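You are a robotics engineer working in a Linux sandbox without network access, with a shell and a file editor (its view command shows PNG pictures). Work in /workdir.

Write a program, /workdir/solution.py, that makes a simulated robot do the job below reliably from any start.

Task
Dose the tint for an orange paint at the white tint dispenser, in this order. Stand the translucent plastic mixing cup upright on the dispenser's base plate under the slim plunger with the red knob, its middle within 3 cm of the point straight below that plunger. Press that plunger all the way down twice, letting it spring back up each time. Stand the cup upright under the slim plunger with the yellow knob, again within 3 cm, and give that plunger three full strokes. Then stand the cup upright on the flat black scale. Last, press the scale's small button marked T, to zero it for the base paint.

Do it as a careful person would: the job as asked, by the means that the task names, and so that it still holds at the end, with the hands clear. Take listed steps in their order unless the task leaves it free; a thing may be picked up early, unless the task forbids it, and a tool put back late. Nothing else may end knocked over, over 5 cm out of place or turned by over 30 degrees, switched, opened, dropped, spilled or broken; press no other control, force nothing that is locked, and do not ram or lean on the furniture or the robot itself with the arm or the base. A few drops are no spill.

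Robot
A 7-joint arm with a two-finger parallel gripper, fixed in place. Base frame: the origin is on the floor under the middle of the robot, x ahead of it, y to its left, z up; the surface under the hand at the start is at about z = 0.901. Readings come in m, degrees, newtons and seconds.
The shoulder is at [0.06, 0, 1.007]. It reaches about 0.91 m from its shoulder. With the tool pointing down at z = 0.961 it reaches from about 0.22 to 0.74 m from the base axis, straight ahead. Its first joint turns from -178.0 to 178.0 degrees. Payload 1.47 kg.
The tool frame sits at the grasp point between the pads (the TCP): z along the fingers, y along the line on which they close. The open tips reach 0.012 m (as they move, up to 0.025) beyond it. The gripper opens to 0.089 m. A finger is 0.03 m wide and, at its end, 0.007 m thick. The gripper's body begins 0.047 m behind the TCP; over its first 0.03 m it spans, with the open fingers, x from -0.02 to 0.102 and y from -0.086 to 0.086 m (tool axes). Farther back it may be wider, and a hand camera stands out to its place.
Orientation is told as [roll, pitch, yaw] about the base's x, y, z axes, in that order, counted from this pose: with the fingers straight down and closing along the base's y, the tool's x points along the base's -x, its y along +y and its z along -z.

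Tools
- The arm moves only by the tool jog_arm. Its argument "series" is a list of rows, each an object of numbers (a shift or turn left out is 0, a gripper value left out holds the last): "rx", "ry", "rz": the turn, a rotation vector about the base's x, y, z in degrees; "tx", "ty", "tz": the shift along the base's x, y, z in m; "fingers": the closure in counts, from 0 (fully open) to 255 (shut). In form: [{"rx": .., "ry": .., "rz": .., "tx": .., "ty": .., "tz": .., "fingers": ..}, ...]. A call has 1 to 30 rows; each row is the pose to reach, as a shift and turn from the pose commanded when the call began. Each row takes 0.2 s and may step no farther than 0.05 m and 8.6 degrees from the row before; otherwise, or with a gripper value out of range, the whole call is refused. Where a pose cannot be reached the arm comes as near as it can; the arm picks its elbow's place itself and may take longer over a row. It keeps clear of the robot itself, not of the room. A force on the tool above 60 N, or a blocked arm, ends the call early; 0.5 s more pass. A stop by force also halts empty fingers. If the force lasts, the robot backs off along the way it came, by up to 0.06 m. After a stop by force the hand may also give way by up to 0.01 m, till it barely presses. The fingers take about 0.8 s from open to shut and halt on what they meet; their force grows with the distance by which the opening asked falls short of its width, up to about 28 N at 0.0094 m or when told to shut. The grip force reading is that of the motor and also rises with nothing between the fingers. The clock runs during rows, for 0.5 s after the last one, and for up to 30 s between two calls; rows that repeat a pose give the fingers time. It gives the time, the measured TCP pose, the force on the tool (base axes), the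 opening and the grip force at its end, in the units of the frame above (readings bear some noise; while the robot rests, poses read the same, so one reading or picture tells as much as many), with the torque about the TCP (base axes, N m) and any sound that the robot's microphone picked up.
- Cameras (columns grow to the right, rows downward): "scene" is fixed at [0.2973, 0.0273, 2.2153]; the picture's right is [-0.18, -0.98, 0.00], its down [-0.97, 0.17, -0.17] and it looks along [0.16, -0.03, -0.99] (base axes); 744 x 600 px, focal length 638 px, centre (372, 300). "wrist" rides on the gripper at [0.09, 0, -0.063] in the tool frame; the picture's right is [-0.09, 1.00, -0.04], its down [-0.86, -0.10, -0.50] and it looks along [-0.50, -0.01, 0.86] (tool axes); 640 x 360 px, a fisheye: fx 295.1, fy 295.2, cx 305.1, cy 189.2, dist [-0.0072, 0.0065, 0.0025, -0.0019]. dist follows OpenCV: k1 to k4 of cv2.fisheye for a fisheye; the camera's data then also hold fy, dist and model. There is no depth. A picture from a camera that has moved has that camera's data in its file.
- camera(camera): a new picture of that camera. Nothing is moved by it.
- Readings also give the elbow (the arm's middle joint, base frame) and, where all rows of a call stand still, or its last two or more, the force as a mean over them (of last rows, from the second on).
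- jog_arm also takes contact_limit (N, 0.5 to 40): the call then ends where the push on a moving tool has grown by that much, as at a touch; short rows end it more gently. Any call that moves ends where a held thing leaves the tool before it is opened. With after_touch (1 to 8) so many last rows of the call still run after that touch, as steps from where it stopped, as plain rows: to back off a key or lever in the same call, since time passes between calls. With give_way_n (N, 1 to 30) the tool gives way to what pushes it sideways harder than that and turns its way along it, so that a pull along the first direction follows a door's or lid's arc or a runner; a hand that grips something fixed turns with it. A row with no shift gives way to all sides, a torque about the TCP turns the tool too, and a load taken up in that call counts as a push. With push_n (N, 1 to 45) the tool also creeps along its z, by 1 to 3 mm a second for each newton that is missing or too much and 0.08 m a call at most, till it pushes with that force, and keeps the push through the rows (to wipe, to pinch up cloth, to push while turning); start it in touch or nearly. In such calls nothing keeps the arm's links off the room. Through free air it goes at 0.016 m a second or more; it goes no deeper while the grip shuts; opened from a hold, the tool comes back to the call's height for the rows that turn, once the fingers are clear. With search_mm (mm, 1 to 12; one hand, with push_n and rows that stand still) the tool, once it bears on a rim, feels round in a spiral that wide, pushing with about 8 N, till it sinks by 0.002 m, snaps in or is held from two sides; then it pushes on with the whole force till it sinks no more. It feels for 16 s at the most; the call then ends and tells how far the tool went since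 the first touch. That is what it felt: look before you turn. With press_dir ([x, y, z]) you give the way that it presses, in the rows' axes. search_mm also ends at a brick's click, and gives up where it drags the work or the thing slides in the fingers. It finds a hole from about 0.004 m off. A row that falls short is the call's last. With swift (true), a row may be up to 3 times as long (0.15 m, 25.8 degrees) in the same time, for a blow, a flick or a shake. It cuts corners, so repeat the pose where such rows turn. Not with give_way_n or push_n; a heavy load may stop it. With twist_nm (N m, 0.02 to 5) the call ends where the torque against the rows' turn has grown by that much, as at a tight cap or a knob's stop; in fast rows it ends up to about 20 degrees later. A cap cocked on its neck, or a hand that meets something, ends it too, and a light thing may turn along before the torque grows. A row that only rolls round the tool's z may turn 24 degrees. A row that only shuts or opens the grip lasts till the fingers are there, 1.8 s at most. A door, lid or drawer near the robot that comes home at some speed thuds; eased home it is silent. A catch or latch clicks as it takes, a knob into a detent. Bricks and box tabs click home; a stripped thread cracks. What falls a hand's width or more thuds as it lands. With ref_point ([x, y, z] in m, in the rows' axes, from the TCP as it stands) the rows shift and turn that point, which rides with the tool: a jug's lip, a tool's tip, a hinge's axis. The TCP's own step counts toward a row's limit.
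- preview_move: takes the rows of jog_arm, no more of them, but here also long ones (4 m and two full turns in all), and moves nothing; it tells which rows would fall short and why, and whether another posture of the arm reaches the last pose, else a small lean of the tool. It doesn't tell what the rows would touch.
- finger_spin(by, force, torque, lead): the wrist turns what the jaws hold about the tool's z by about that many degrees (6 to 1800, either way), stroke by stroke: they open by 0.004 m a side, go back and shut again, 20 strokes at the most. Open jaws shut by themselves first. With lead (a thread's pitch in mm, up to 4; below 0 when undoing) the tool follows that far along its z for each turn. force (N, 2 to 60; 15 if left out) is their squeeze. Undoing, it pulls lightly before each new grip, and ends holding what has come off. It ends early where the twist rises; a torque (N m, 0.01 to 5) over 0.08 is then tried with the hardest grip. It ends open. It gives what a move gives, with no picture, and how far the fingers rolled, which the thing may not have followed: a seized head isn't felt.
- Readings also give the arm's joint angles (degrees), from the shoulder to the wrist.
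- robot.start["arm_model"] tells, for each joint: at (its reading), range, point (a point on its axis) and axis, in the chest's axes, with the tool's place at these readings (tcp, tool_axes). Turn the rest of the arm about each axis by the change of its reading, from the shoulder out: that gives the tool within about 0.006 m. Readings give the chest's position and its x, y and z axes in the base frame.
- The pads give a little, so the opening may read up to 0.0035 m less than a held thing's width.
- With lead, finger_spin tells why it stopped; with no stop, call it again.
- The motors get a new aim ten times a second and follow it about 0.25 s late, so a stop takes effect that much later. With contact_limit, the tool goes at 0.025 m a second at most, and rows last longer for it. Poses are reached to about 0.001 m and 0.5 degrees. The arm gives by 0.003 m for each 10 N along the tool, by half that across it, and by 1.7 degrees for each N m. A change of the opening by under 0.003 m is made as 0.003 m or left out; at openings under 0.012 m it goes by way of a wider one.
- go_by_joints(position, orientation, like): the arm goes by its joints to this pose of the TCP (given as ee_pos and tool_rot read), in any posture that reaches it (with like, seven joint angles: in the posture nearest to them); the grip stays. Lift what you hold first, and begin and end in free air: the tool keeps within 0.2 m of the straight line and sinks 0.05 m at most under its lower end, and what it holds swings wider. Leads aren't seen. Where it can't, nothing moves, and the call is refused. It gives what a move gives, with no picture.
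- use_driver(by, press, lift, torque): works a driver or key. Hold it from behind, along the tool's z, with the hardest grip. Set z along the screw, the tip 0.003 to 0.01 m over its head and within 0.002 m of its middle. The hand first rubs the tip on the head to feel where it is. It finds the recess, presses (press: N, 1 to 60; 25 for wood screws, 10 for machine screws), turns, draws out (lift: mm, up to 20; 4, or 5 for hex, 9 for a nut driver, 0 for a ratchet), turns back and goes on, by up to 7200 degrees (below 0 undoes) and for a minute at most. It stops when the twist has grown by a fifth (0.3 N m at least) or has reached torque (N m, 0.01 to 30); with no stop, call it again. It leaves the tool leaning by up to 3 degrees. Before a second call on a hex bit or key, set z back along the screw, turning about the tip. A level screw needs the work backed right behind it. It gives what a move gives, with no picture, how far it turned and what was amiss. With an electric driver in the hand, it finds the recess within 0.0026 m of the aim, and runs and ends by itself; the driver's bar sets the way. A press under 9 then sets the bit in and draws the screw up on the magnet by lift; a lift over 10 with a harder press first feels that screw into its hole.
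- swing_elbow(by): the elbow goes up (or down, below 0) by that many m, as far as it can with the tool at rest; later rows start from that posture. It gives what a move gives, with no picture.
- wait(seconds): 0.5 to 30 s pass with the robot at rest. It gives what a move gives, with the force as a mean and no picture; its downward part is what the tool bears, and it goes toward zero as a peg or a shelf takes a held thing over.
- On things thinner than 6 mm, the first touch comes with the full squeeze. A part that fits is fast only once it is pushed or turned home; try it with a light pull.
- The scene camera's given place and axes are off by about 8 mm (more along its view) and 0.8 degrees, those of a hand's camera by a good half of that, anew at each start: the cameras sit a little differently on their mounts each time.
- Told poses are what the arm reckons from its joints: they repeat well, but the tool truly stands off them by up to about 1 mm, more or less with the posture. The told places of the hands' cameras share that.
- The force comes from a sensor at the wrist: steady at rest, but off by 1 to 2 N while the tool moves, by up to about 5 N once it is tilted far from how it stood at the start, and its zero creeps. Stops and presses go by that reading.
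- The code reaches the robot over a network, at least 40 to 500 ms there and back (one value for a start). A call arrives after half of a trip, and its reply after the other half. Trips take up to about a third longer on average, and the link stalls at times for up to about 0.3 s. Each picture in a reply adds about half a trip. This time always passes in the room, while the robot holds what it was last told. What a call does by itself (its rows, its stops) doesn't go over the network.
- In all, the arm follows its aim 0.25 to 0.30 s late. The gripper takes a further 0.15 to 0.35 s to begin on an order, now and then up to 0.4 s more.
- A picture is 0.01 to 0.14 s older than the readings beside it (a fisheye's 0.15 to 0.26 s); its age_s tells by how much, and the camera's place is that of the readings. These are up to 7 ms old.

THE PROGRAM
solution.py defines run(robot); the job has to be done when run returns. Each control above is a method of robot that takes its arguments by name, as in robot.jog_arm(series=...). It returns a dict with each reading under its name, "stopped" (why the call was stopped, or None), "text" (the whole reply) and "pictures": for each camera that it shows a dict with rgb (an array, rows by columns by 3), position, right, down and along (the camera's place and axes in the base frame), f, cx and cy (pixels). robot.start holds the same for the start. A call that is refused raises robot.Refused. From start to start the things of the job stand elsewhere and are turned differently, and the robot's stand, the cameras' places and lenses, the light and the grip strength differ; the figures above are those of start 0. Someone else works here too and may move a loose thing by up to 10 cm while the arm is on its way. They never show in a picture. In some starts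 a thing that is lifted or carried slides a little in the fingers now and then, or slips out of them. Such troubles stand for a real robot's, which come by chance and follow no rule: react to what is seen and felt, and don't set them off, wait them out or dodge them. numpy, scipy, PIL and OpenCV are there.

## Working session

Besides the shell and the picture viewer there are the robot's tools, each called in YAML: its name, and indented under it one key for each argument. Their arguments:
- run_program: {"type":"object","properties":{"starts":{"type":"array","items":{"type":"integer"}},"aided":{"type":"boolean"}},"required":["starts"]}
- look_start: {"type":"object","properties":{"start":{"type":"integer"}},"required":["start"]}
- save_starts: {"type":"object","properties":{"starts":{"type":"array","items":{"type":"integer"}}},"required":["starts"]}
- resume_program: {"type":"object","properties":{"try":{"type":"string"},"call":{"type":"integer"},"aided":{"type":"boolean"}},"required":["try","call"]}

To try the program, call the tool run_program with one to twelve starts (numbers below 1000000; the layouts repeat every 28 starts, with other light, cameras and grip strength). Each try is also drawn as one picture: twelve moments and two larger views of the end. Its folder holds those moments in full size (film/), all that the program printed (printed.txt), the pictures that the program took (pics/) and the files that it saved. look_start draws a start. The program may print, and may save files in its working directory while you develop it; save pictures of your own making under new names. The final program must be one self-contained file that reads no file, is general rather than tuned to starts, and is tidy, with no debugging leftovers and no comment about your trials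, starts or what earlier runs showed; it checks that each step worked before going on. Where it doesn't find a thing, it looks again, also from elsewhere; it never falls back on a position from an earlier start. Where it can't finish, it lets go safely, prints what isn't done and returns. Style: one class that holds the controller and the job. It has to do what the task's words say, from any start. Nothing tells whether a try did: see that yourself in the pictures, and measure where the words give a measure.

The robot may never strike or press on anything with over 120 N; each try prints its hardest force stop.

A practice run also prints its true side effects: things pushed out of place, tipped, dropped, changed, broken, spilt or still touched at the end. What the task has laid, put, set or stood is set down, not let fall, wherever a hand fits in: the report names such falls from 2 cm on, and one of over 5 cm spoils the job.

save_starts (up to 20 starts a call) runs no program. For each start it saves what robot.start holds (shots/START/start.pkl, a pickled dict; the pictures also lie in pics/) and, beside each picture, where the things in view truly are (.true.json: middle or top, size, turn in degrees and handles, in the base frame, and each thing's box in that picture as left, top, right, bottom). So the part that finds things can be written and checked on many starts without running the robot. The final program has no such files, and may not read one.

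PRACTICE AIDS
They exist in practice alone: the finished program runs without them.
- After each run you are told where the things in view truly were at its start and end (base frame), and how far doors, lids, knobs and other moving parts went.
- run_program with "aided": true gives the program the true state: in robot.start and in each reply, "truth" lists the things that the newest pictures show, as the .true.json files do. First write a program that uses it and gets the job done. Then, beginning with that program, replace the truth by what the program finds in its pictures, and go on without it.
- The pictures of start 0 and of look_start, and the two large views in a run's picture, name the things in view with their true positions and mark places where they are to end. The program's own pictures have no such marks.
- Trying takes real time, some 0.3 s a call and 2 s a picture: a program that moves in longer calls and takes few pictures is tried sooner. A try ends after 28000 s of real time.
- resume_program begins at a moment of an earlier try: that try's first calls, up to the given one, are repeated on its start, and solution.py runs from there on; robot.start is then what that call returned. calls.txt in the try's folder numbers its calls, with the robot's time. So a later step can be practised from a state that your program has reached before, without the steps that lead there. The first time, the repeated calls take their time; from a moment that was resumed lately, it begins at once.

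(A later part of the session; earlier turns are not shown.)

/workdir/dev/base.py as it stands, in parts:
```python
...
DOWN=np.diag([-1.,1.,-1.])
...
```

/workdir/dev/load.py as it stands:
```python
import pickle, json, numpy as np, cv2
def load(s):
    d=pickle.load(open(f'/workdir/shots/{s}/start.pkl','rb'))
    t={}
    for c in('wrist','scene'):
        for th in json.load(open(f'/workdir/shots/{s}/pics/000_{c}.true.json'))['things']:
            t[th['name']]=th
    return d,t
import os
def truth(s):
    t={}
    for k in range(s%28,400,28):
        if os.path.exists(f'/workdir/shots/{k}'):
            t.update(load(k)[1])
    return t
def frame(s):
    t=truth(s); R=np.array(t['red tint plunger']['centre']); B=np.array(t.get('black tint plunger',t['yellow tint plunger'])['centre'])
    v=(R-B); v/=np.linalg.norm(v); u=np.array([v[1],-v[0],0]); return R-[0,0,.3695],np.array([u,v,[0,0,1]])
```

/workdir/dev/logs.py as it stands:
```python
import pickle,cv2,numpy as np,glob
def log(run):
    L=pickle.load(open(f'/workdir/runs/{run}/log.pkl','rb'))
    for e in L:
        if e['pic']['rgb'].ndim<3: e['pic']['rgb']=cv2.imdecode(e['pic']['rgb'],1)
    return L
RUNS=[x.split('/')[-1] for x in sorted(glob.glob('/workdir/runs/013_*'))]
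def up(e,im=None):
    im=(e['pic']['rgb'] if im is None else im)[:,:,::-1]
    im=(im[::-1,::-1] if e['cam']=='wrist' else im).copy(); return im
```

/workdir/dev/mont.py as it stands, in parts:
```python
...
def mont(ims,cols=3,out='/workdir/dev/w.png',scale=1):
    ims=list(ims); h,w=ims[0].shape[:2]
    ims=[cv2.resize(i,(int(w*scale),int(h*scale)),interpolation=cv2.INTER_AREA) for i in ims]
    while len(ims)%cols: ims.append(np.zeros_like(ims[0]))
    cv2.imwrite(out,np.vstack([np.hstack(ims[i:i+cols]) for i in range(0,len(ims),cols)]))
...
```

View /workdir/dev/w.png

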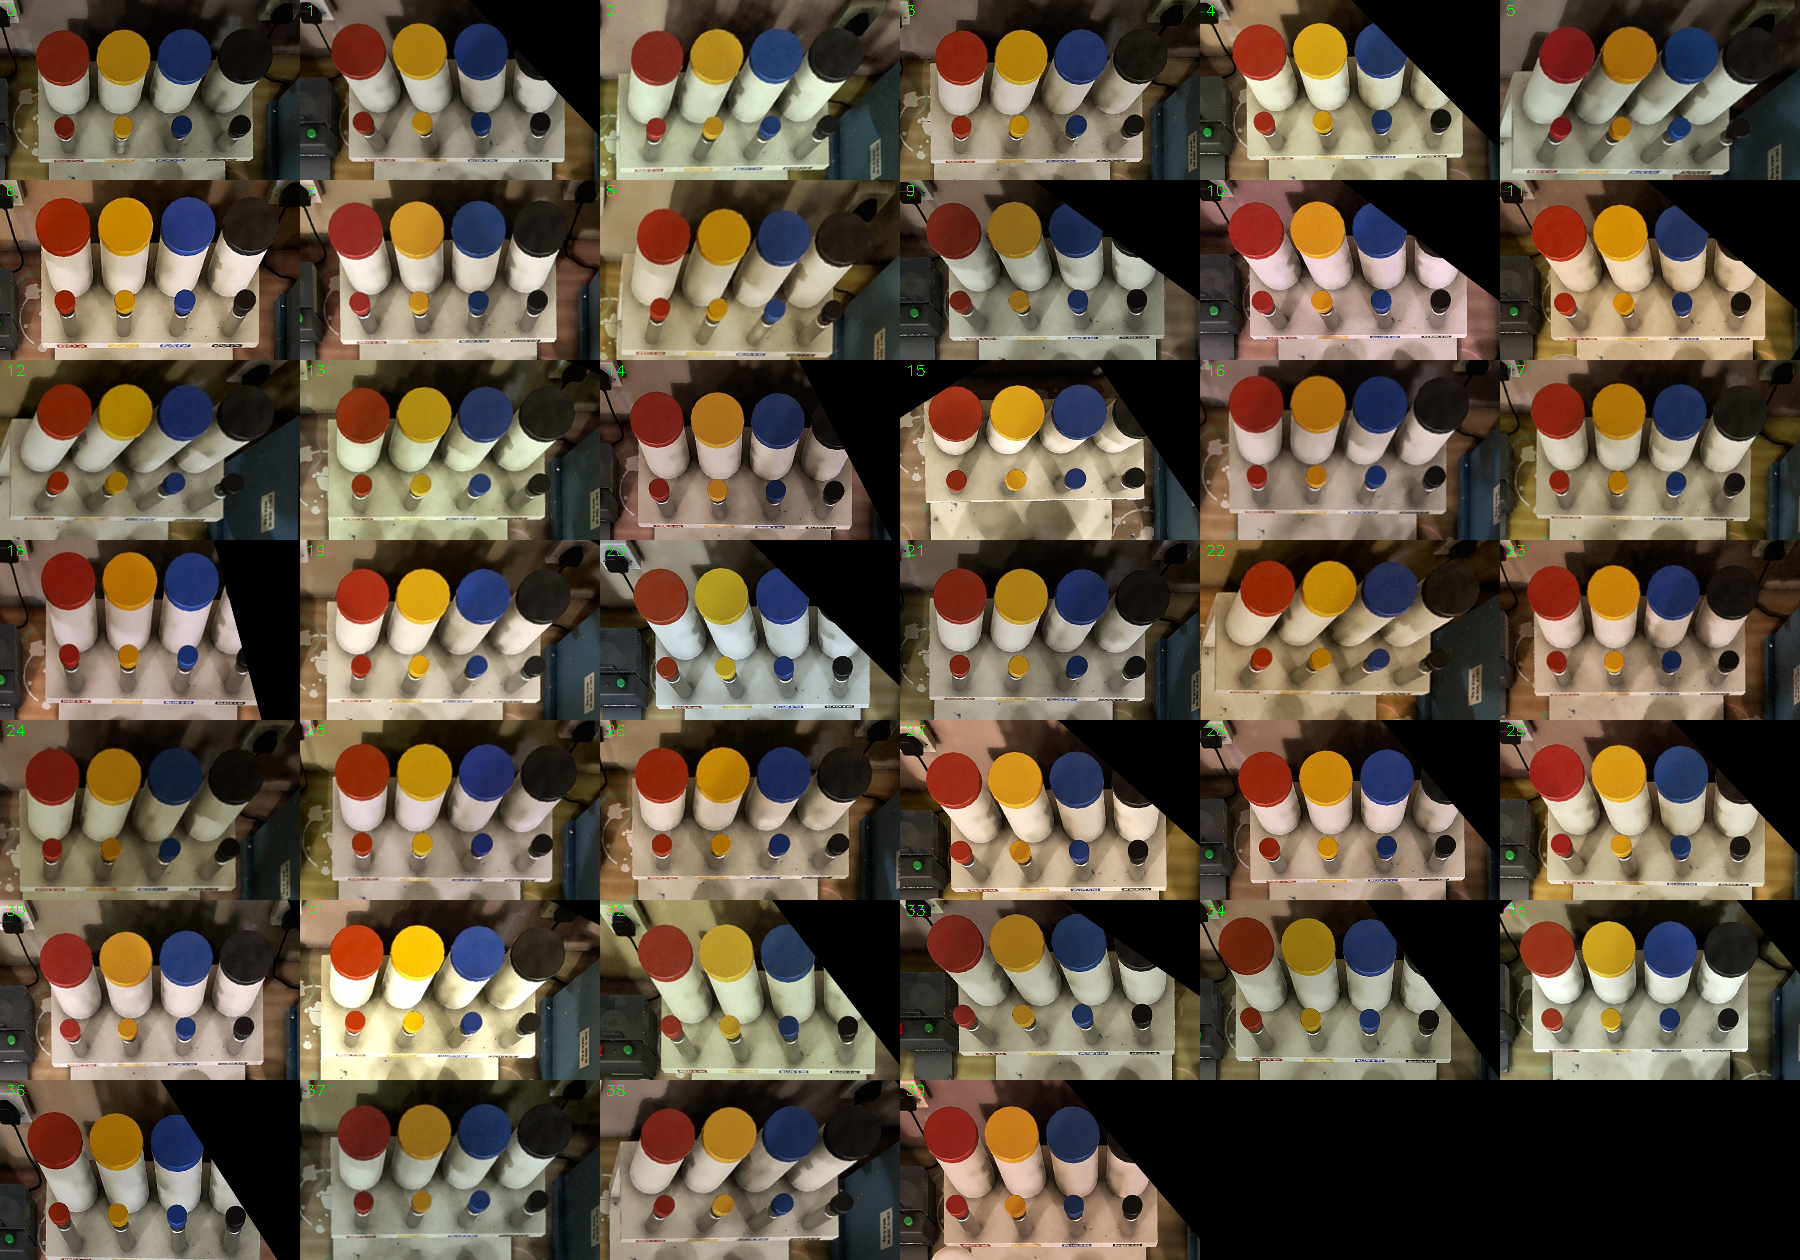

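```bash
cd /workdir/dev && python3 -c "
from load import *
S={}
for s in range(40):
    d,t=load(s)
    for k in ('mixing cup','paint scale','white base tin'):
        if k in t: S.setdefault(k,set()).add(tuple(t[k]['size']))
print(S)
"
cat > v1.py <<'E'
import cv2, numpy as np
from scipy.optimize import least_squares, minimize
from scipy.spatial.transform import Rotation
UP=np.array([0,0,1.]); DOWN=np.diag([-1.,1,-1])
HUES={'red':2,'yellow':45,'blue':222}
def unit(v): return v/np.maximum(np.linalg.norm(v,axis=-1,keepdims=True),1e-12)
def level(d):
    a=np.radians(d); return np.stack([np.cos(a),np.sin(a),np.zeros_like(a)],-1)
def make_view(p):
    return dict(rgb=p['rgb'],eye=np.array(p['position'],float),axes=np.array([p['right'],p['down'],p['along']],float),
      focal=np.array([p['f'],p.get('fy',p['f'])],float),centre=np.array([p['cx'],p['cy']],float),dist=p.get('dist') if p.get('model')=='fisheye' else None)
def project(v,P):
    q=(P-v['eye'])@v['axes'].T
    if v['dist'] is None: return q[...,:2]/q[...,2:]*v['focal']+v['centre']
    r=np.maximum(np.hypot(q[...,0],q[...,1]),1e-9); t=np.arctan2(r,q[...,2])
    return q[...,:2]*(t*np.polyval([*v['dist'][::-1],1],t*t)/r)[...,None]*v['focal']+v['centre']
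def sight(v,px):
    m=(px-v['centre'])/v['focal']; r=np.linalg.norm(m,axis=-1,keepdims=True); t=np.arctan(r)
    if v['dist'] is not None:
        for _ in range(8): t=r/np.polyval([*v['dist'][::-1],1],t*t)
    return np.concatenate([unit(m)*np.sin(t),np.cos(t)],-1)@v['axes']
def shape(m):
    c=np.array([m['m10'],m['m01']])/m['m00']; C=np.array([[m['mu20'],m['mu11']],[m['mu11'],m['mu02']]])/m['m00']
    return c,C
def blobs(v,colour):
    hsv=cv2.cvtColor(cv2.GaussianBlur(v['rgb'].astype(np.float32),(0,0),.7),cv2.COLOR_RGB2HSV)
    hue=(abs((hsv[...,0]-HUES[colour]+180)%360-180)<21)&(hsv[...,2]>25)
    out=[]
    for s in (.35,.45,.55,.65,.75,.85):
        mask=cv2.morphologyEx((hue&(hsv[...,1]>s)).astype(np.uint8),cv2.MORPH_OPEN,np.ones((3,3)))
        for c in cv2.findContours(mask,cv2.RETR_LIST,cv2.CHAIN_APPROX_NONE)[0]:
            a=-cv2.contourArea(c,True)
            if a>60 and a>.87*cv2.contourArea(cv2.convexHull(c)): out.append(shape(cv2.moments(c))+(s,))
    return out
RING=level(np.arange(0,360,10.))
def knob_shape(v,P,r=.019,h=.014):
    px=project(v,P+np.concatenate([r*RING,r*RING-h*UP]))
    return shape(cv2.moments(cv2.convexHull(px.astype(np.float32))))
def unlike(A,B): return np.linalg.norm(np.log(np.linalg.eigvals(np.linalg.solve(A,B)).real))/2
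E
cat > t1.py <<'E'
from v1 import *; from logs import *
np.set_printoptions(precision=2,suppress=True,linewidth=200)
def corr(v,x):
    w=dict(v); w['eye']=v['eye']+x[:3]@v['axes']; w['axes']=Rotation.from_rotvec(x[3:6]).as_matrix()@v['axes']; w['focal']=v['focal']*(1+x[6]); return w
import pickle
ALL={}
for r in RUNS:
    L=log(r); T=L[1]['truth']; obs=[]
    for i,e in enumerate(L):
        if e['cam']=='wrist' and e['tag'] in('knob','hover','above'):
            v=make_view(e['pic'])
            for c in HUES:
                P=np.array(T[c+' tint plunger']['handles'][0]); p,C=knob_shape(v,P)
                B=[b for b in blobs(v,c) if np.linalg.norm(b[0]-p)<40]
                if not B: continue
                b=min(B,key=lambda b:unlike(b[1],C))
                if unlike(b[1],C)<.25 and 60<b[0][0]<580 and 30<b[0][1]<330: obs.append((i,e['tag'],{**v,'rgb':None},c,P,b))
    def res(x):
        o=[]
        for i,t,v,c,P,b in obs:
            p,C=knob_shape(corr(v,x),P+x[9:12],x[7],x[8]); o+=[*(p-b[0]),*(np.sqrt(np.linalg.eigvalsh(C))-np.sqrt(np.linalg.eigvalsh(b[1]))-.25)]
        return np.r_[o,x[9:12]/.002]
    s=least_squares(res,np.r_[np.zeros(7),.019,.014,0,0,0],x_scale=.003,diff_step=None,jac=lambda x:np.array([(res(x+d)-res(x-d))/2e-4 for d in np.eye(12)*1e-4]).T,loss='soft_l1'); x=s.x
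    print(r,len(obs),'t',x[:3]*1e3,'rot',np.degrees(x[3:6]),'f%.3f'%x[6],'knob',x[7:9]*1e3,x[9:]*1e3,'rms %.2f'%np.sqrt(np.mean(s.fun**2)))
    ALL[r]=(obs,x)
pickle.dump(ALL,open('knobobs.pkl','wb'))
E
python3 t1.py
```

```text
{'mixing cup': {(0.104, 0.104, 0.11)}, 'paint scale': {(0.17, 0.22, 0.018)}, 'white base tin': {(0.108, 0.108, 0.107)}}
013_start104 19 t [-2.72  9.16 -0.65] rot [-0.27 -0.26  0.43] f0.004 knob [19.88 12.81] [-1.09  1.36  0.3 ] rms 0.64
013_start122 23 t [ 8.61  2.87 -3.14] rot [-0.2   0.2  -0.26] f-0.003 knob [20.26 13.73] [ 0.96  1.9  -0.02] rms 0.73
013_start125 18 t [-1.11 -4.45  1.86] rot [ 0.2  -0.78  0.57] f0.005 knob [20.29 14.1 ] [0.29 0.19 0.11] rms 0.64Traceback (most recent call last):
  File "/workdir/dev/t1.py", line 13, in <module>
    P=np.array(T[c+' tint plunger']['handles'][0]); p,C=knob_shape(v,P)
               ~^^^^^^^^^^^^^^^^^^^
KeyError: 'blue tint plunger'
```

```bash
cd /workdir/dev && sed -i "s/T=L\[1\]\['truth'\]/T=L[12]['truth']/" t1.py && python3 t1.py
```

```text
013_start104 19 t [-2.72  9.16 -0.65] rot [-0.27 -0.26  0.43] f0.004 knob [19.88 12.81] [-1.09  1.36  0.3 ] rms 0.64
013_start122 23 t [ 8.61  2.87 -3.14] rot [-0.2   0.2  -0.26] f-0.003 knob [20.26 13.73] [ 0.96  1.9  -0.02] rms 0.73
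013_start125 18 t [-1.11 -4.45  1.86] rot [ 0.2  -0.78  0.57] f0.005 knob [20.29 14.1 ] [0.29 0.19 0.11] rms 0.64
013_start162 22 t [-0.27 -3.09 -0.11] rot [-0.29 -0.12  0.3 ] f-0.002 knob [20.31 13.91] [ 0.58 -0.03 -0.15] rms 0.62
013_start186 22 t [ 0.67 -1.73  5.52] rot [ 0.52 -0.51  0.09] f-0.007 knob [19.84 13.51] [-1.59 -0.09  0.53] rms 0.74
013_start35 22 t [ 1.13  4.69 -8.81] rot [-0.07  0.66 -0.33] f0.012 knob [20.34 13.57] [-1.27 -0.17  0.31] rms 0.58
013_start36 21 t [ 0.09  3.57 -2.44] rot [ 0.33 -0.67 -0.22] f-0.005 knob [20.26 13.76] [1.05 1.49 0.41] rms 0.82
013_start59 20 t [-1.42  3.18  1.74] rot [-0.3  -0.25 -0.12] f0.002 knob [20.02 13.02] [ 0.78 -0.01  0.16] rms 0.82
013_start61 22 t [ 1.28  2.74 -2.97] rot [-0.36  0.12  0.22] f0.012 knob [20.22 13.72] [1.02 0.81 0.45] rms 0.85
013_start85 22 t [-2.98  4.6  -1.24] rot [-0.04  0.35  0.11] f0.006 knob [20.11 12.97] [ 0.21  1.26 -0.13] rms 0.71
```

```bash
cd /workdir/dev && cat > t2.py <<'E'
from v1 import *; from logs import *
import time,itertools,sys
np.set_printoptions(precision=1,suppress=True,linewidth=200)
def corr(v,x):
    w=dict(v); w['eye']=v['eye']+x[:3]@v['axes']; w['axes']=Rotation.from_rotvec(x[3:6]).as_matrix()@v['axes']; w['focal']=v['focal']*(1+x[6]); w['centre']=v['centre']+x[7:9]; return w
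SIG=np.array([.005]*3+[.008]*3+[.007,1,1])
ALL=pickle.load(open('knobobs.pkl','rb'))
def tri(obs):
    A=0;b=0
    for v,px in obs:
        d=sight(v,px); M=(np.eye(3)-np.outer(d,d)); A=A+M; b=b+M@v['eye']
    return np.linalg.solve(A,b)
def miss(a,pa,b,pb):
    da=sight(a,pa); db=sight(b,pb); t=b['eye']-a['eye']
    na=np.cross(t,da); nb=np.cross(t,db)
    return (na*db).sum(-1)/np.sqrt((na*na+nb*nb).sum(-1))*290
sift=cv2.SIFT_create(1500,contrastThreshold=.02)
for r in RUNS:
    L=log(r); obs,xt=ALL[r]; obs=[o for o in obs if o[1]=='knob']
    def kres(x,err=False):
        o=[];E=[]
        for c in HUES:
            oo=[(corr(v,x),b[0]) for i,t,v,cc,P,b in obs if cc==c]
            if len(oo)<2: continue
            P=tri(oo); E.append((P+.007*UP-[q[4] for q in obs if q[3]==c][0])*1e3)
            for v,p in oo: o+=list(project(v,P)-p)
        return np.mean(E[:2],0) if err else np.array(o)
    s=least_squares(lambda y:np.r_[kres(y*SIG)/.5,y],np.zeros(9)); x=s.x*SIG
    print(r,'true',xt[:3]*1e3,np.degrees(xt[3:6]),'raw err',kres(0*x,True)); print('   knobBA',x[:3]*1e3,np.degrees(x[3:6]),x[6:]*[100,1,1],'err',kres(x,True),'rms %.2f'%kres(x).std())
    t0=time.time()
    V=[make_view(e['pic']) for e in L if e['cam']=='wrist' and e['tag'] in sys.argv[1].split(',')]
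    F=[sift.detectAndCompute(cv2.cvtColor(v['rgb'],cv2.COLOR_RGB2GRAY),None) for v in V]; M=[]
    for i,j in itertools.combinations(range(len(V)),2):
        m=[a for a,b in cv2.BFMatcher().knnMatch(F[i][1],F[j][1],k=2) if a.distance<.75*b.distance]
        if not m: continue
        pa=np.array([F[i][0][a.queryIdx].pt for a in m]); pb=np.array([F[j][0][a.trainIdx].pt for a in m])
        ok=(abs(miss(V[i],pa,V[j],pb))<12)&(np.linalg.norm(pa-pb,axis=1)>5)
        if ok.sum()>5: M.append((i,j,pa[ok],pb[ok]))
    def fres(x):
        W=[corr(v,x) for v in V]; return np.concatenate([miss(W[i],pa,W[j],pb) for i,j,pa,pb in M])
    y=np.zeros(9)
    for sc in(2,.5):
        y=least_squares(lambda y:np.r_[np.arcsinh(fres(y*SIG)/sc)*sc,kres(y*SIG)/.5,y],y).x
    x=y*SIG
    print('   sift  ',x[:3]*1e3,np.degrees(x[3:6]),x[6:]*[100,1,1],'err',kres(x,True),'n',len(fres(x)),'med %.2f'%np.median(abs(fres(x))),'%.1fs'%(time.time()-t0))
E
python3 t2.py knob,strip,near,start
```

```text
013_start104 true [-2.7  9.2 -0.6] [-0.3 -0.3  0.4] raw err [ 0.5  3.5 -8.5]
   knobBA [ 3.   6.  -0.9] [ 0.2 -0.1  0.4] [ 0.  -0.1 -0.3] err [-1.5  6.9 -1.6] rms 0.12
   sift   [-3.6  5.4  0.5] [-0.3  0.2  0.2] [-0.1 -1.3 -1.1] err [ 1.6  0.9 -3.1] n 1764 med 0.33 4.0s
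013_start122 true [ 8.6  2.9 -3.1] [-0.2  0.2 -0.3] raw err [ 3.6 -6.8 -4.2]
   knobBA [12.9 -0.7 -3. ] [-0.1  0.4  0.2] [-0.2  0.2  0.2] err [ 6.9  2.7 -5.4] rms 0.37
   sift   [ 7.1  3.2 -5.6] [-0.2  0.4 -0.2] [-0.1 -0.1  0.6] err [ 5.  -2.2 -2.9] n 2771 med 0.43 3.7s
013_start125 true [-1.1 -4.4  1.9] [ 0.2 -0.8  0.6] raw err [ 1.1 -1.7  2.2]
   knobBA [-0.9 -3.6  2.4] [ 0.2 -0.5  0.4] [ 0.2 -0.5 -0.1] err [0.5 0.1 0.1] rms 0.36
   sift   [-2.5 -4.9  2. ] [ 0.4 -0.5  0.4] [-0.  -1.1 -0.4] err [ 0.4 -1.  -0.2] n 3312 med 0.23 5.5s
013_start162 true [-0.3 -3.1 -0.1] [-0.3 -0.1  0.3] raw err [ 2.1 -2.7  2.5]
   knobBA [ 3.6 -6.2 -0.8] [0.1 0.  0.6] [-0.3 -0.   0. ] err [ 5.1 -1.2 -3.3] rms 0.20
   sift   [-1.3 -4.3 -1.1] [-0.3 -0.1  0.2] [-0.1 -0.8  0.6] err [ 1.8 -2.2 -4. ] n 1833 med 0.34 5.6s
013_start186 true [ 0.7 -1.7  5.5] [ 0.5 -0.5  0.1] raw err [-1.2 -2.4 -1.5]
   knobBA [ 0.6 -2.9  3.2] [0.3 0.2 0. ] [-0.2  0.1 -0.2] err [-0.6 -2.5 -2.5] rms 0.59
   sift   [-0.  -1.6  4. ] [ 0.4  0.3 -0.2] [-0.1 -0.8  0.2] err [-0.3 -2.5 -0.6] n 2339 med 0.29 5.5s
013_start35 true [ 1.1  4.7 -8.8] [-0.1  0.7 -0.3] raw err [-1.4  0.5 -4. ]
   knobBA [ 3.5  2.5 -5. ] [-0.   0.7  0. ] [-0.2  0.6 -0. ] err [-0.7  0.6 -2.6] rms 0.42
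   sift   [ 0.   4.  -5.2] [-0.2  0.3 -0.4] [-0.1  0.8 -0.3] err [ 0.2 -0.7 -1.2] n 1857 med 0.30 3.9s
013_start36 true [ 0.1  3.6 -2.4] [ 0.3 -0.7 -0.2] raw err [ 2.8 -0.2 -5.6]
   knobBA [ 7.7  1.  -5. ] [-0.1 -0.2 -0.5] [-0.2 -0.2  0.1] err [ 1.9  8.3 -5. ] rms 0.21
   sift   [ 2.3  1.7 -4.7] [ 0.2 -0.1 -0.1] [-0.3  0.5 -0.9] err [ 2.5  1.4 -2.3] n 2417 med 0.38 7.4s
013_start59 true [-1.4  3.2  1.7] [-0.3 -0.3 -0.1] raw err [ 0.2  0.  -2. ]
   knobBA [0.2 0.9 1.3] [-0.1 -0.   0.2] [0.4 0.1 0.1] err [ 0.3 -0.3 -1.5] rms 0.19
   sift   [-2.9  2.   2.1] [-0.3 -0.3 -0.2] [-0.2 -0.1 -0.1] err [-1.2 -0.5 -0.7] n 2438 med 0.27 4.0s
013_start61 true [ 1.3  2.7 -3. ] [-0.4  0.1  0.2] raw err [ 2.   0.8 -1.4]
   knobBA [ 3.5 -0.1 -0.6] [ 0.3  0.6 -0.3] [-0.1  0.5 -0.1] err [ 2.9  1.4 -0.7] rms 0.51
   sift   [-0.4 -0.3 -2. ] [-0.1  0.2  0.1] [ 0.1 -0.7  1.1] err [ 1.9 -0.  -3.7] n 2094 med 0.65 3.7s
013_start85 true [-3.   4.6 -1.2] [-0.   0.4  0.1] raw err [ 3.1  4.  -5.9]
   knobBA [-1.8  2.  -1.1] [0.2 0.1 0.1] [ 0.3  0.1 -0.3] err [ 2.4  1.9 -2.3] rms 0.49
   sift   [-3.6  4.2 -0.8] [-0.   0.3 -0. ] [0.1 0.2 0.1] err [ 1.7 -0.4 -1.4] n 2268 med 0.19 3.7s
```

```bash
cd /workdir/dev && cat > t3.py <<'E'
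from v1 import *; from logs import *; from mont import mont
def corr(v,x):
    w=dict(v); w['eye']=v['eye']+x[:3]@v['axes']; w['axes']=Rotation.from_rotvec(x[3:6]).as_matrix()@v['axes']; w['focal']=v['focal']*(1+x[6]); return w
ALL=pickle.load(open('knobobs.pkl','rb')); ims=[]
for r in RUNS[:3]:
    L=log(r); x=ALL[r][1]
    for tags,g,z in ((('knob','strip'),.0444,.012),(('hover','above','cupcheck'),0,.025)):
        E=[e for e in L if e['cam']=='wrist' and e['tag'] in tags]
        im=np.max([e['pic']['rgb'] for e in E],0); e=E[0]; v=corr(make_view(e['pic']),x)
        R=Rotation.from_euler('xyz',e['rot'],degrees=True).as_matrix()@DOWN
        im=(255*(im/255.)**.5).astype(np.uint8)
        im=cv2.resize(im,None,fx=3,fy=3,interpolation=cv2.INTER_CUBIC)
        for sx in(1,-1):
            for y in(g,-g,g+.007,-g-.007):
                p=project(v,e['pos']+R@[.015*sx,y,z]); cv2.circle(im,tuple((p*3+1).round().astype(int)),2,(255,0,0) if sx>0 else (0,255,0),-1)
        ims.append(up(e,im)[150:500,500:1500])
mont(ims,2)
E
python3 t3.py
```

```text
(no output)
```

View /workdir/dev/w.png

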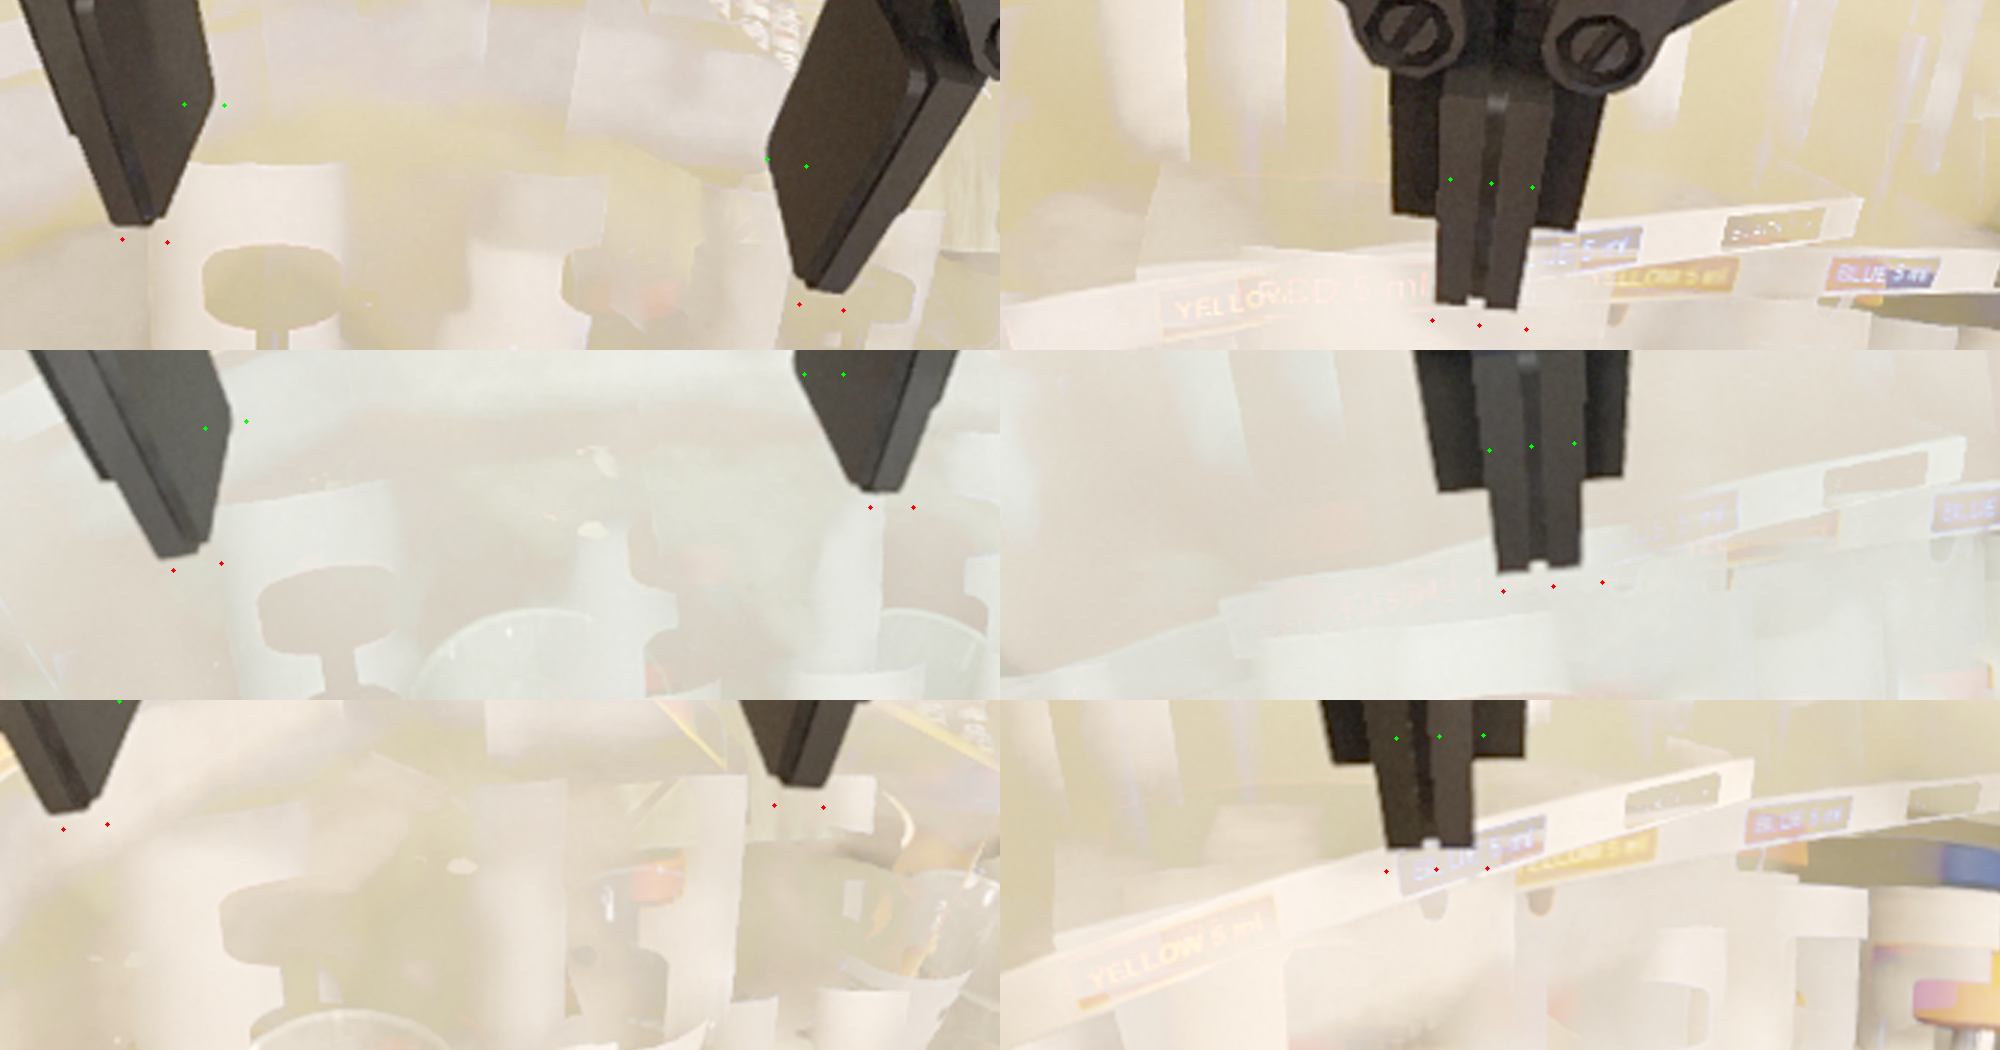

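```bash
cd /workdir/dev && cat > t4.py <<'E'
from v1 import *; from logs import *
import time,itertools,sys
np.set_printoptions(precision=1,suppress=True,linewidth=200)
def corr(v,x):
    w=dict(v); w['eye']=v['eye']+x[:3]@v['axes']; w['axes']=Rotation.from_rotvec(x[3:6]).as_matrix()@v['axes']; w['focal']=v['focal']*(1+x[6]); return w
SIG=np.array([.005]*3+[.007]*3+[.003])
ALL=pickle.load(open('knobobs.pkl','rb'))
def tri(obs):
    P=None
    for k in range(2):
        A=0;b=0
        for v,px in obs:
            d=sight(v,px); M=(np.eye(3)-np.outer(d,d))
            if P is not None: M=M/np.sum((P-v['eye'])**2)
            A=A+M; b=b+M@v['eye']
        P=np.linalg.solve(A,b)
    return P
D={}
for r in RUNS:
    L=log(r); E=[e for e in L if e['cam']=='wrist' and e['tag'] in('knob','start')]
    g=np.max([e['pic']['rgb'].mean(-1) for e in E],0); e=E[1]; v=make_view(e['pic']); v['rgb']=None
    R=Rotation.from_euler('xyz',e['rot'],degrees=True).as_matrix()@DOWN; p0=np.array(e['pos']); tips=[]
    for s in(1,-1):
        c=project(v,p0+R@[.013,s*.0485,.012]).round().astype(int)
        lo=np.maximum(c-45,0); w=g[lo[1]:c[1]+45,lo[0]:c[0]+45].astype(np.uint8)
        t,m=cv2.threshold(w,0,1,cv2.THRESH_BINARY_INV|cv2.THRESH_OTSU)
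        px=np.argwhere(m)[:,::-1]+lo; d=sight(v,px)@R; a=np.arctan2(d[:,0],d[:,2])*v['focal'][0]
        tips.append(px[a>a.max()-1.8].mean(0))
    D[r]=(v,p0,R,np.array(tips))
def tres(r,x,G):
    v,p0,R,t=D[r]; return (project(corr(v,x),p0+np.array([[G[0],G[1]+G[3],G[2]],[G[0],-G[1]+G[3],G[2]]])@R.T)-t).ravel()
def kres(obs,x,err=False):
    o=[];E=[]
    for c in HUES:
        oo=[(corr(v,x),b[0]) for i,t,v,cc,P,b in obs if cc==c]
        if len(oo)<2: continue
        P=tri(oo); E.append((P+.007*UP-[q[4] for q in obs if q[3]==c][0])*1e3)
        for v,p in oo: o+=list(project(v,P)-p)
    return np.mean(E[:2],0) if err else np.array(o)
def tr(obs,x): return np.concatenate([project(corr(v,x),P-.007*UP)-b[0] for i,t,v,cc,P,b in obs])
s=least_squares(lambda y:np.concatenate([np.r_[tres(r,y[7*i:7*i+7]*SIG,[y[-2]*1e-3,y[-1]*1e-3,.012,0])/.5,tr(ALL[r][0],y[7*i:7*i+7]*SIG)/2,y[7*i:7*i+7]] for i,r in enumerate(RUNS)]),np.r_[np.zeros(70),13,48.5])
G=[s.x[-2]*1e-3,s.x[-1]*1e-3,.012,0]; print(G)
for i,r in enumerate(RUNS):
    obs,xt=ALL[r]; ob=[o for o in obs if o[1]=='knob']; xt=s.x[7*i:7*i+7]*SIG
    print(r,'true',xt[:3]*1e3,np.degrees(xt[3:6]),'err',kres(ob,xt,True),kres(obs,xt,True),'rms %.2f'%kres(obs,xt).std())
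    for w in(0,1):
        x=least_squares(lambda y:np.r_[kres(ob,y*SIG)*w,tres(r,y*SIG,G)/.7,y],np.zeros(7)).x*SIG
        print('    w',w,x[:3]*1e3,np.degrees(x[3:6]),'err',kres(ob,x,True),'with close',kres(obs,x,True),'rms %.2f'%kres(obs,x).std())
E
python3 t4.py
```

```text
[np.float64(0.01545895764529015), np.float64(0.050453782560822696), 0.012, 0]
013_start104 true [-2.8  4.1 -2.6] [0.9 0.  0.3] err [ 1.2  1.3 -0.3] [ 0.3  0.8 -1.8] rms 1.50
    w 0 [-2.5  5.2 -3.2] [0.1 0.1 0.1] err [ 1.2  1.3 -3.2] with close [-1.5 -0.1 -2.9] rms 1.04
    w 1 [-3.1  5.4 -3.1] [-0.  -0.2  0.2] err [ 0.7  1.6 -3.3] with close [-1.4  0.1 -3.1] rms 0.95
013_start122 true [ 6.4 -2.4 -6.3] [ 1.1  0.1 -0.4] err [ 5.6 -1.8 -1.8] [ 1.1 -0.6 -2.4] rms 1.77
    w 0 [ 5.7 -1.  -7.6] [ 0.  -0.1 -0.3] err [ 4.9 -1.  -5.7] with close [-1.5  0.4 -3.9] rms 1.21
    w 1 [ 5.7 -0.5 -7.6] [-0.2 -0.1 -0.2] err [ 4.8 -1.1 -6.2] with close [-1.5  0.3 -4.1] rms 1.11
013_start125 true [ 8.2 14.3 13.7] [-5.4  1.7  7.3] err [-3.7 -4.5 -2. ] [-3.   0.7  3. ] rms 9.02
    w 0 [ 7.9  7.4 15.8] [-0.4  2.2  8.7] err [-3.4 -5.4 14.3] with close [4.  1.  8.6] rms 10.45
    w 1 [11.1  6.8 16.3] [-0.   3.4  7. ] err [-0.8 -6.2 13.8] with close [4.4 1.3 8.8] rms 9.33
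013_start162 true [-1.6 -8.4 -2.9] [ 1.1 -0.3  0.1] err [ 1.8 -2.4 -1.2] [ 1.  -1.9 -2.8] rms 1.81
    w 0 [-1.  -6.8 -3.8] [-0.1  0.   0.1] err [ 1.3 -2.6 -5.4] with close [-0.3  0.4 -4.5] rms 1.11
    w 1 [-1.7 -6.6 -3.8] [-0.2 -0.2  0.3] err [ 1.5 -2.2 -5.5] with close [-0.2  0.3 -4.6] rms 1.05
013_start186 true [-3.  10.5 -0. ] [-3.2 -1.6  6.6] err [-8.2 -6.8 -2.1] [-10.5  -6.7   3.6] rms 7.19
    w 0 [0.8 5.1 1.6] [-0.2  1.   8.6] err [ -7.  -14.1   7.8] with close [-8.2 -9.4  6.6] rms 9.10
    w 1 [4.5 4.  2.1] [0.5 2.5 6.1] err [ -2.7 -13.2   8.3] with close [-5.1 -7.6  6.8] rms 7.18
013_start35 true [-0.4 -0.9 -7.7] [ 1.3  0.4 -0.2] err [-0.1 -0.6  0.2] [-0.3 -0.7 -2.2] rms 1.69
    w 0 [-1.   0.8 -8.8] [ 0.  -0.  -0.2] err [-1.  -0.6 -4.1] with close [-2.4 -2.4 -3.8] rms 0.91
    w 1 [-0.6  1.  -8.7] [-0.   0.2 -0.2] err [-0.5 -0.8 -4.3] with close [-2.2 -2.4 -3.9] rms 0.80
013_start36 true [10.7 16.  10.2] [-3.6  1.9  4.6] err [-0.4 -0.7 -2.3] [3.  3.3 0.1] rms 6.63
    w 0 [ 8.4 10.7 11.1] [-0.1  1.   5.7] err [-1.   0.9  9.6] with close [8.7 4.6 4.3] rms 7.09
    w 1 [10.5 10.6 11. ] [-0.1  1.6  4.2] err [1.1 0.8 8. ] with close [8.2 4.9 4.3] rms 5.83
013_start59 true [-3.7 -1.1  0.8] [ 0.7 -0.5 -0.2] err [-0.8 -0.4  0.5] [-1.4  0.6 -1.2] rms 1.65
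    w 0 [-2.7 -0.2  0.1] [-0.  -0.  -0.2] err [-1.9 -1.2 -2.2] with close [-2.6  1.9 -2.1] rms 1.07
    w 1 [-3.1 -0.   0.1] [-0.1 -0.2 -0.1] err [-1.8 -0.9 -2.4] with close [-2.6  1.9 -2.2] rms 0.94
013_start61 true [ 8.9 12.4 12.1] [-3.9  1.5  5.7] err [-0.9 -1.5 -3. ] [ 3.1  3.2 -0.5] rms 7.18
    w 0 [ 7.4  6.9 12.5] [-0.1  1.   6.9] err [-1.7 -0.7  9.8] with close [7.8 4.5 4.2] rms 8.09
    w 1 [11.   6.  13.5] [0.5 2.6 5.2] err [ 1.8 -1.9 10.2] with close [8.7 4.5 4.9] rms 7.14
013_start85 true [-4.3 -0.6 -2.1] [1.2 0.2 0.1] err [ 1.5 -0.5 -0.5] [ 0.1  0.1 -2.2] rms 1.81
    w 0 [-4.5  1.1 -2.8] [0.  0.1 0. ] err [ 1.4 -0.1 -4.7] with close [-1.9  0.8 -3.8] rms 0.97
    w 1 [-4.7  1.  -2.8] [ 0.1 -0.1  0. ] err [ 1.5  0.1 -4.5] with close [-1.6  0.8 -3.8] rms 0.98
```

```bash
cd /workdir/dev && cat > t3.py <<'E'
from v1 import *; from logs import *; from mont import mont
ims=[]
for r in ['013_start125','013_start186','013_start36']:
    L=log(r); E=[e for e in L if e['cam']=='wrist' and e['tag'] in('knob','start')]
    print([e['gap'] for e in E])
    ims.append(up(E[0],np.max([e['pic']['rgb'] for e in E],0))); ims.append(up(E[1])); ims.append(up(E[2]))
mont(ims,3,scale=.8)
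E
python3 t3.py
```

```text
[0.0887, 0.0887, 0.0887, 0.0887, 0.0887]
[0.0889, 0.0889, 0.0889, 0.0889, 0.0889]
[0.0888, 0.0888, 0.0888, 0.0888, 0.0888]
```

View /workdir/dev/w.png

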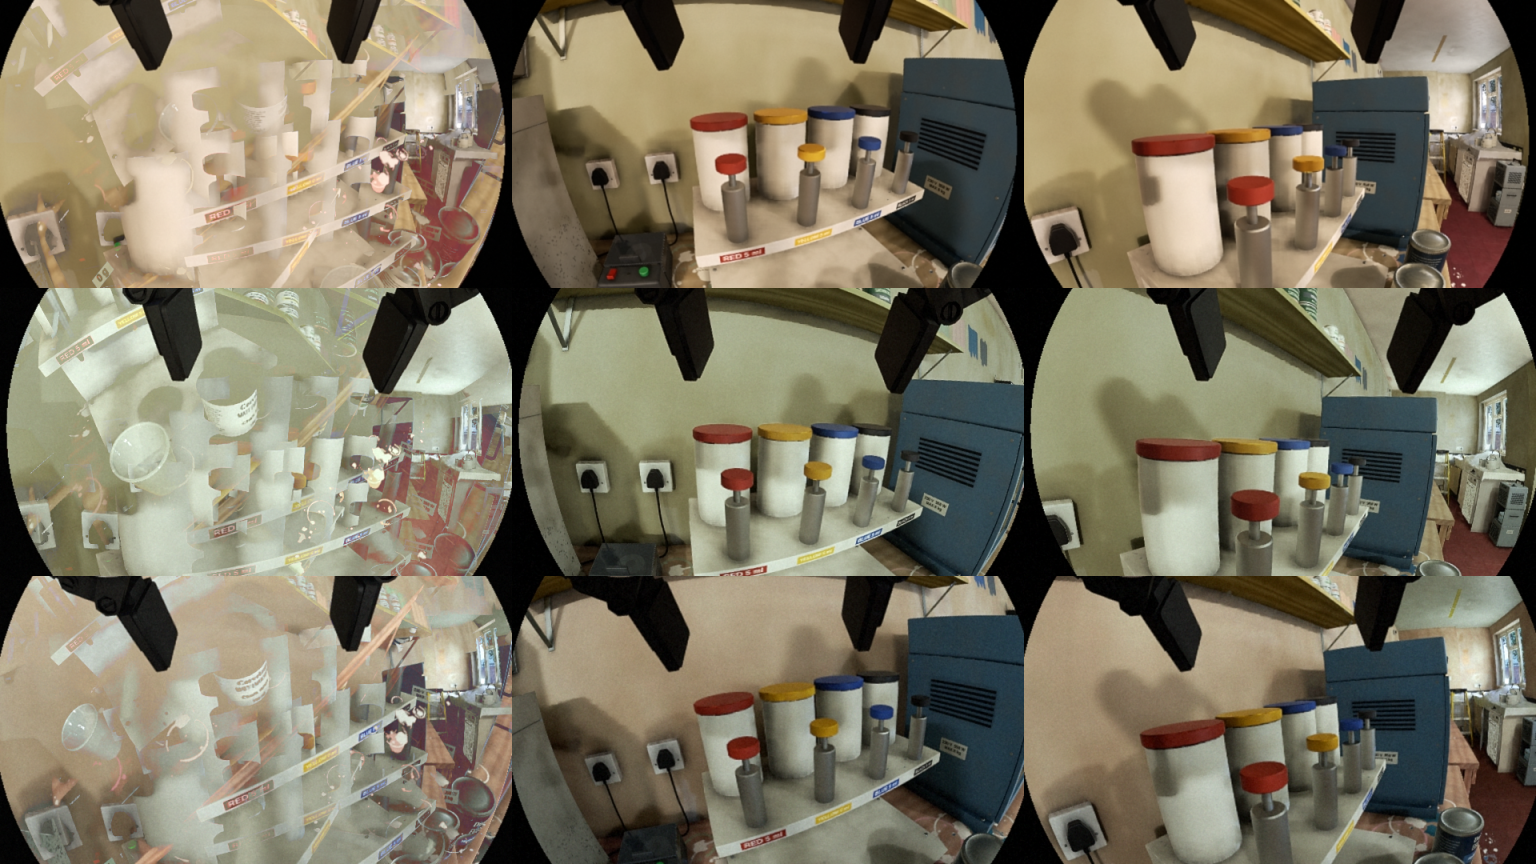

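```bash
cd /workdir/dev && python3 - <<'E'
s=open('t4.py').read()
s=s.replace("in('knob','start')]","in('knob','start','strip')]").replace("e['pic']['rgb'].mean(-1)","e['pic']['rgb'].max(-1)")
s=s.replace("t,m=cv2.threshold(w,0,1,cv2.THRESH_BINARY_INV|cv2.THRESH_OTSU)","_,lab,st,_=cv2.connectedComponentsWithStats((w<np.percentile(w,[3,45]).mean()).astype(np.uint8)); m=lab==1+st[1:,4].argmax()")
open('t4.py','w').write(s)
E
python3 t4.py
```

```text
[np.float64(0.010879978153647848), np.float64(0.04995339878044612), 0.012, 0]
013_start104 true [-3.3 10.1  0.1] [-0.4 -0.1  0.3] err [1.4 1.2 0.1] [0.8 1.  0.2] rms 0.61
    w 0 [-2.9  9.2  0.3] [0.1 0.1 0.1] err [1.5 1.4 1.7] with close [1.5 1.6 0.8] rms 0.86
    w 1 [-3.4  9.3  0.3] [ 0.  -0.2  0.2] err [1.1 1.7 1.4] with close [1.3 1.6 0.6] rms 0.74
013_start122 true [ 6.6  3.7 -4.2] [-0.2  0.2 -0.3] err [ 5.4 -1.9 -1.8] [ 2.  -0.9 -0.5] rms 0.73
    w 0 [ 5.8  3.2 -4.3] [ 0.1 -0.1 -0.2] err [ 5.3 -1.2 -0.9] with close [ 2.5 -0.8 -0.4] rms 0.90
    w 1 [ 6.   3.6 -4.3] [-0.2 -0.  -0.2] err [ 5.2 -1.4 -1.6] with close [ 2.  -0.8 -0.6] rms 0.77
013_start125 true [-2.1 -3.8  3.6] [ 0.2 -0.8  0.4] err [ 0.4 -0.1 -0.1] [ 1.4 -0.3 -0.6] rms 0.59
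    w 0 [-0.2 -3.5  3.4] [-0.1  0.   0.1] err [ 1.1 -1.8 -1.3] with close [ 0.5 -1.2 -0.9] rms 0.91
    w 1 [-0.9 -3.6  3.4] [ 0.  -0.2  0.3] err [ 0.9 -1.4 -1. ] with close [ 0.7 -1.1 -0.8] rms 0.70
013_start162 true [-1.1 -2.5 -0.1] [-0.2 -0.1  0.2] err [ 1.6 -2.6 -1.1] [ 1.1 -2.4 -0.8] rms 0.72
    w 0 [-0.7 -2.9 -0.1] [-0.   0.   0.1] err [ 1.3 -2.9 -0.6] with close [ 1.1 -2.7 -0.7] rms 0.79
    w 1 [-1.2 -2.7 -0.1] [-0.1 -0.1  0.3] err [ 1.4 -2.6 -0.9] with close [ 0.9 -2.4 -0.8] rms 0.72
013_start186 true [ 1.  -0.2  5.1] [ 0.2 -0.3 -0. ] err [-1.3  0.4  0.2] [-0.5  0.2  0.3] rms 0.94
    w 0 [1.7 0.2 5.2] [-0.  -0.1 -0.1] err [-1.   0.  -0.5] with close [-0.8  0.1  0.1] rms 0.98
    w 1 [ 2.  -0.1  5.3] [ 0.1  0.1 -0.1] err [-0.8 -0.3 -0.1] with close [-0.8 -0.   0.3] rms 0.96
013_start35 true [-0.6  5.1 -5.3] [-0.   0.4 -0.4] err [ 0.2 -0.6  0.2] [ 0.8  0.4 -0.4] rms 0.62
    w 0 [-1.5  4.8 -5.3] [ 0.1 -0.  -0.3] err [-0.7 -0.3  0.6] with close [ 0.6  0.7 -0.4] rms 0.74
    w 1 [-0.8  5.  -5.3] [-0.   0.3 -0.3] err [-0.1 -0.6  0.3] with close [ 0.6  0.4 -0.4] rms 0.62
013_start36 true [-1.1  5.2 -3.1] [-0.1 -0.6 -0.2] err [ 1.9  0.7 -0.7] [ 1.8  0.2 -0.2] rms 0.89
    w 0 [ 0.1  5.  -3.1] [ 0.1 -0.  -0.2] err [ 2.4 -0.4 -0.5] with close [ 1.8 -0.3 -0.1] rms 0.94
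    w 1 [-0.2  5.6 -3.3] [-0.3 -0.2 -0.3] err [ 2.3  0.  -1.5] with close [ 1.2 -0.2 -0.4] rms 0.95
013_start59 true [-3.8  4.8  2.8] [-0.6 -0.5 -0.2] err [-0.9 -0.5  0.4] [-1.1 -0.2  0.6] rms 0.60
    w 0 [-2.8  3.7  3.1] [ 0.  -0.  -0.3] err [-1.6 -1.8  2.2] with close [-0.9 -1.4  1.3] rms 1.03
    w 1 [-3.2  3.9  3.1] [-0.1 -0.2 -0.2] err [-1.6 -1.4  2. ] with close [-1.1 -1.2  1.2] rms 0.90
013_start61 true [0.3 1.8 0.2] [-0.2 -0.   0.1] err [ 2.1  1.1 -0.4] [ 2.4  0.6 -0.8] rms 1.17
    w 0 [0.4 1.4 0.3] [0.  0.  0.1] err [2.2 1.1 0.1] with close [ 2.7  0.7 -0.7] rms 1.26
    w 1 [1.2 1.2 0.3] [ 0.1  0.4 -0.1] err [2.7 0.5 0.2] with close [ 2.7  0.6 -0.6] rms 1.31
013_start85 true [-4.5  5.4  0.8] [-0.1  0.2  0.1] err [ 1.5 -0.9 -0.6] [ 1.  -0.4 -0.4] rms 0.67
    w 0 [-4.8  5.   0.8] [0.1 0.1 0.1] err [ 1.6 -0.5  0. ] with close [ 1.3 -0.4 -0.2] rms 0.73
    w 1 [-4.8  5.   0.8] [0.1 0.1 0.1] err [ 1.6 -0.5  0.1] with close [ 1.2 -0.3 -0.2] rms 0.74
```

```bash
cd /workdir/dev && cat >> v1.py <<'E'
def meet(O,D,w=None):
    M=np.eye(3)-D[:,:,None]*D[:,None,:]
    return np.linalg.solve(M.sum(0),np.einsum('nij,nj->i',M,O))
TIPS=np.array([[.011,.05,.012],[.011,-.05,.012]])
def mount_error(views,p0,R):
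    v=views[-1]; g=np.max([w['rgb'].max(-1) for w in views],0); P=p0+TIPS@R.T; D=[]
    for c in project(v,P).round().astype(int):
        lo=np.maximum(c-45,0); w=g[lo[1]:c[1]+45,lo[0]:c[0]+45]
        _,lab,st,_=cv2.connectedComponentsWithStats((w<np.percentile(w,[3,45]).mean()).astype(np.uint8)); m=lab==1+st[1:,4].argmax()
        d=sight(v,np.argwhere(m)[:,::-1]+lo); a=np.arctan2(d@R[:,0],d@R[:,2])*v['focal'][0]
        D.append(unit(d[a>a.max()-1.8].mean(0)))
    return (meet(P,np.array(D))-v['eye'])@R
E
cat >> logs.py <<'E'
def calibrated(run):
    from v1 import make_view,mount_error,Rotation,DOWN
    L=log(run); rot=lambda e:Rotation.from_euler('xyz',e['rot'],degrees=True).as_matrix()@DOWN
    E=[e for e in L if e['cam']=='wrist' and e['tag'] in('start','knob','strip')]
    t=mount_error([make_view(e['pic']) for e in E],np.array(E[-1]['pos']),rot(E[-1]))
    for e in L:
        e['v']=make_view(e['pic']); e['R']=rot(e); e['p']=np.array(e['pos'])
        if e['cam']=='wrist': e['v']['eye']+=rot(e)@t
        c=e['truth'].get('mixing cup'); e['foot']=c and np.array([*c['centre'][:2],c['centre'][2]-.055])
    return L
E
cat > t5.py <<'E'
from v1 import *; from logs import *; from mont import mont
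ims=[]
for r in ['013_start85','013_start162']:
    L=calibrated(r)
    for tag,k in (('near',0),('pre',0),('out',0),('out',-1)):
        e=[e for e in L if e['tag']==tag][k]; v=e['v']; F=e['foot']; c=project(v,F+.055*UP).astype(int); Z=4
        im=cv2.resize(v['rgb'],None,fx=Z,fy=Z,interpolation=cv2.INTER_CUBIC)
        for rr,h in((.052,.11),(.04,0)):
            for p in project(v,F+rr*RING+h*UP): cv2.circle(im,tuple((p*Z+1.5).round().astype(int)),2,(255,0,0),-1)
        im=cv2.getRectSubPix(im,(900,900),tuple(map(float,c*Z))); ims.append(up(e,im))
mont(ims,4,scale=.55)
E
python3 t5.py
```

```text
(no output)
```

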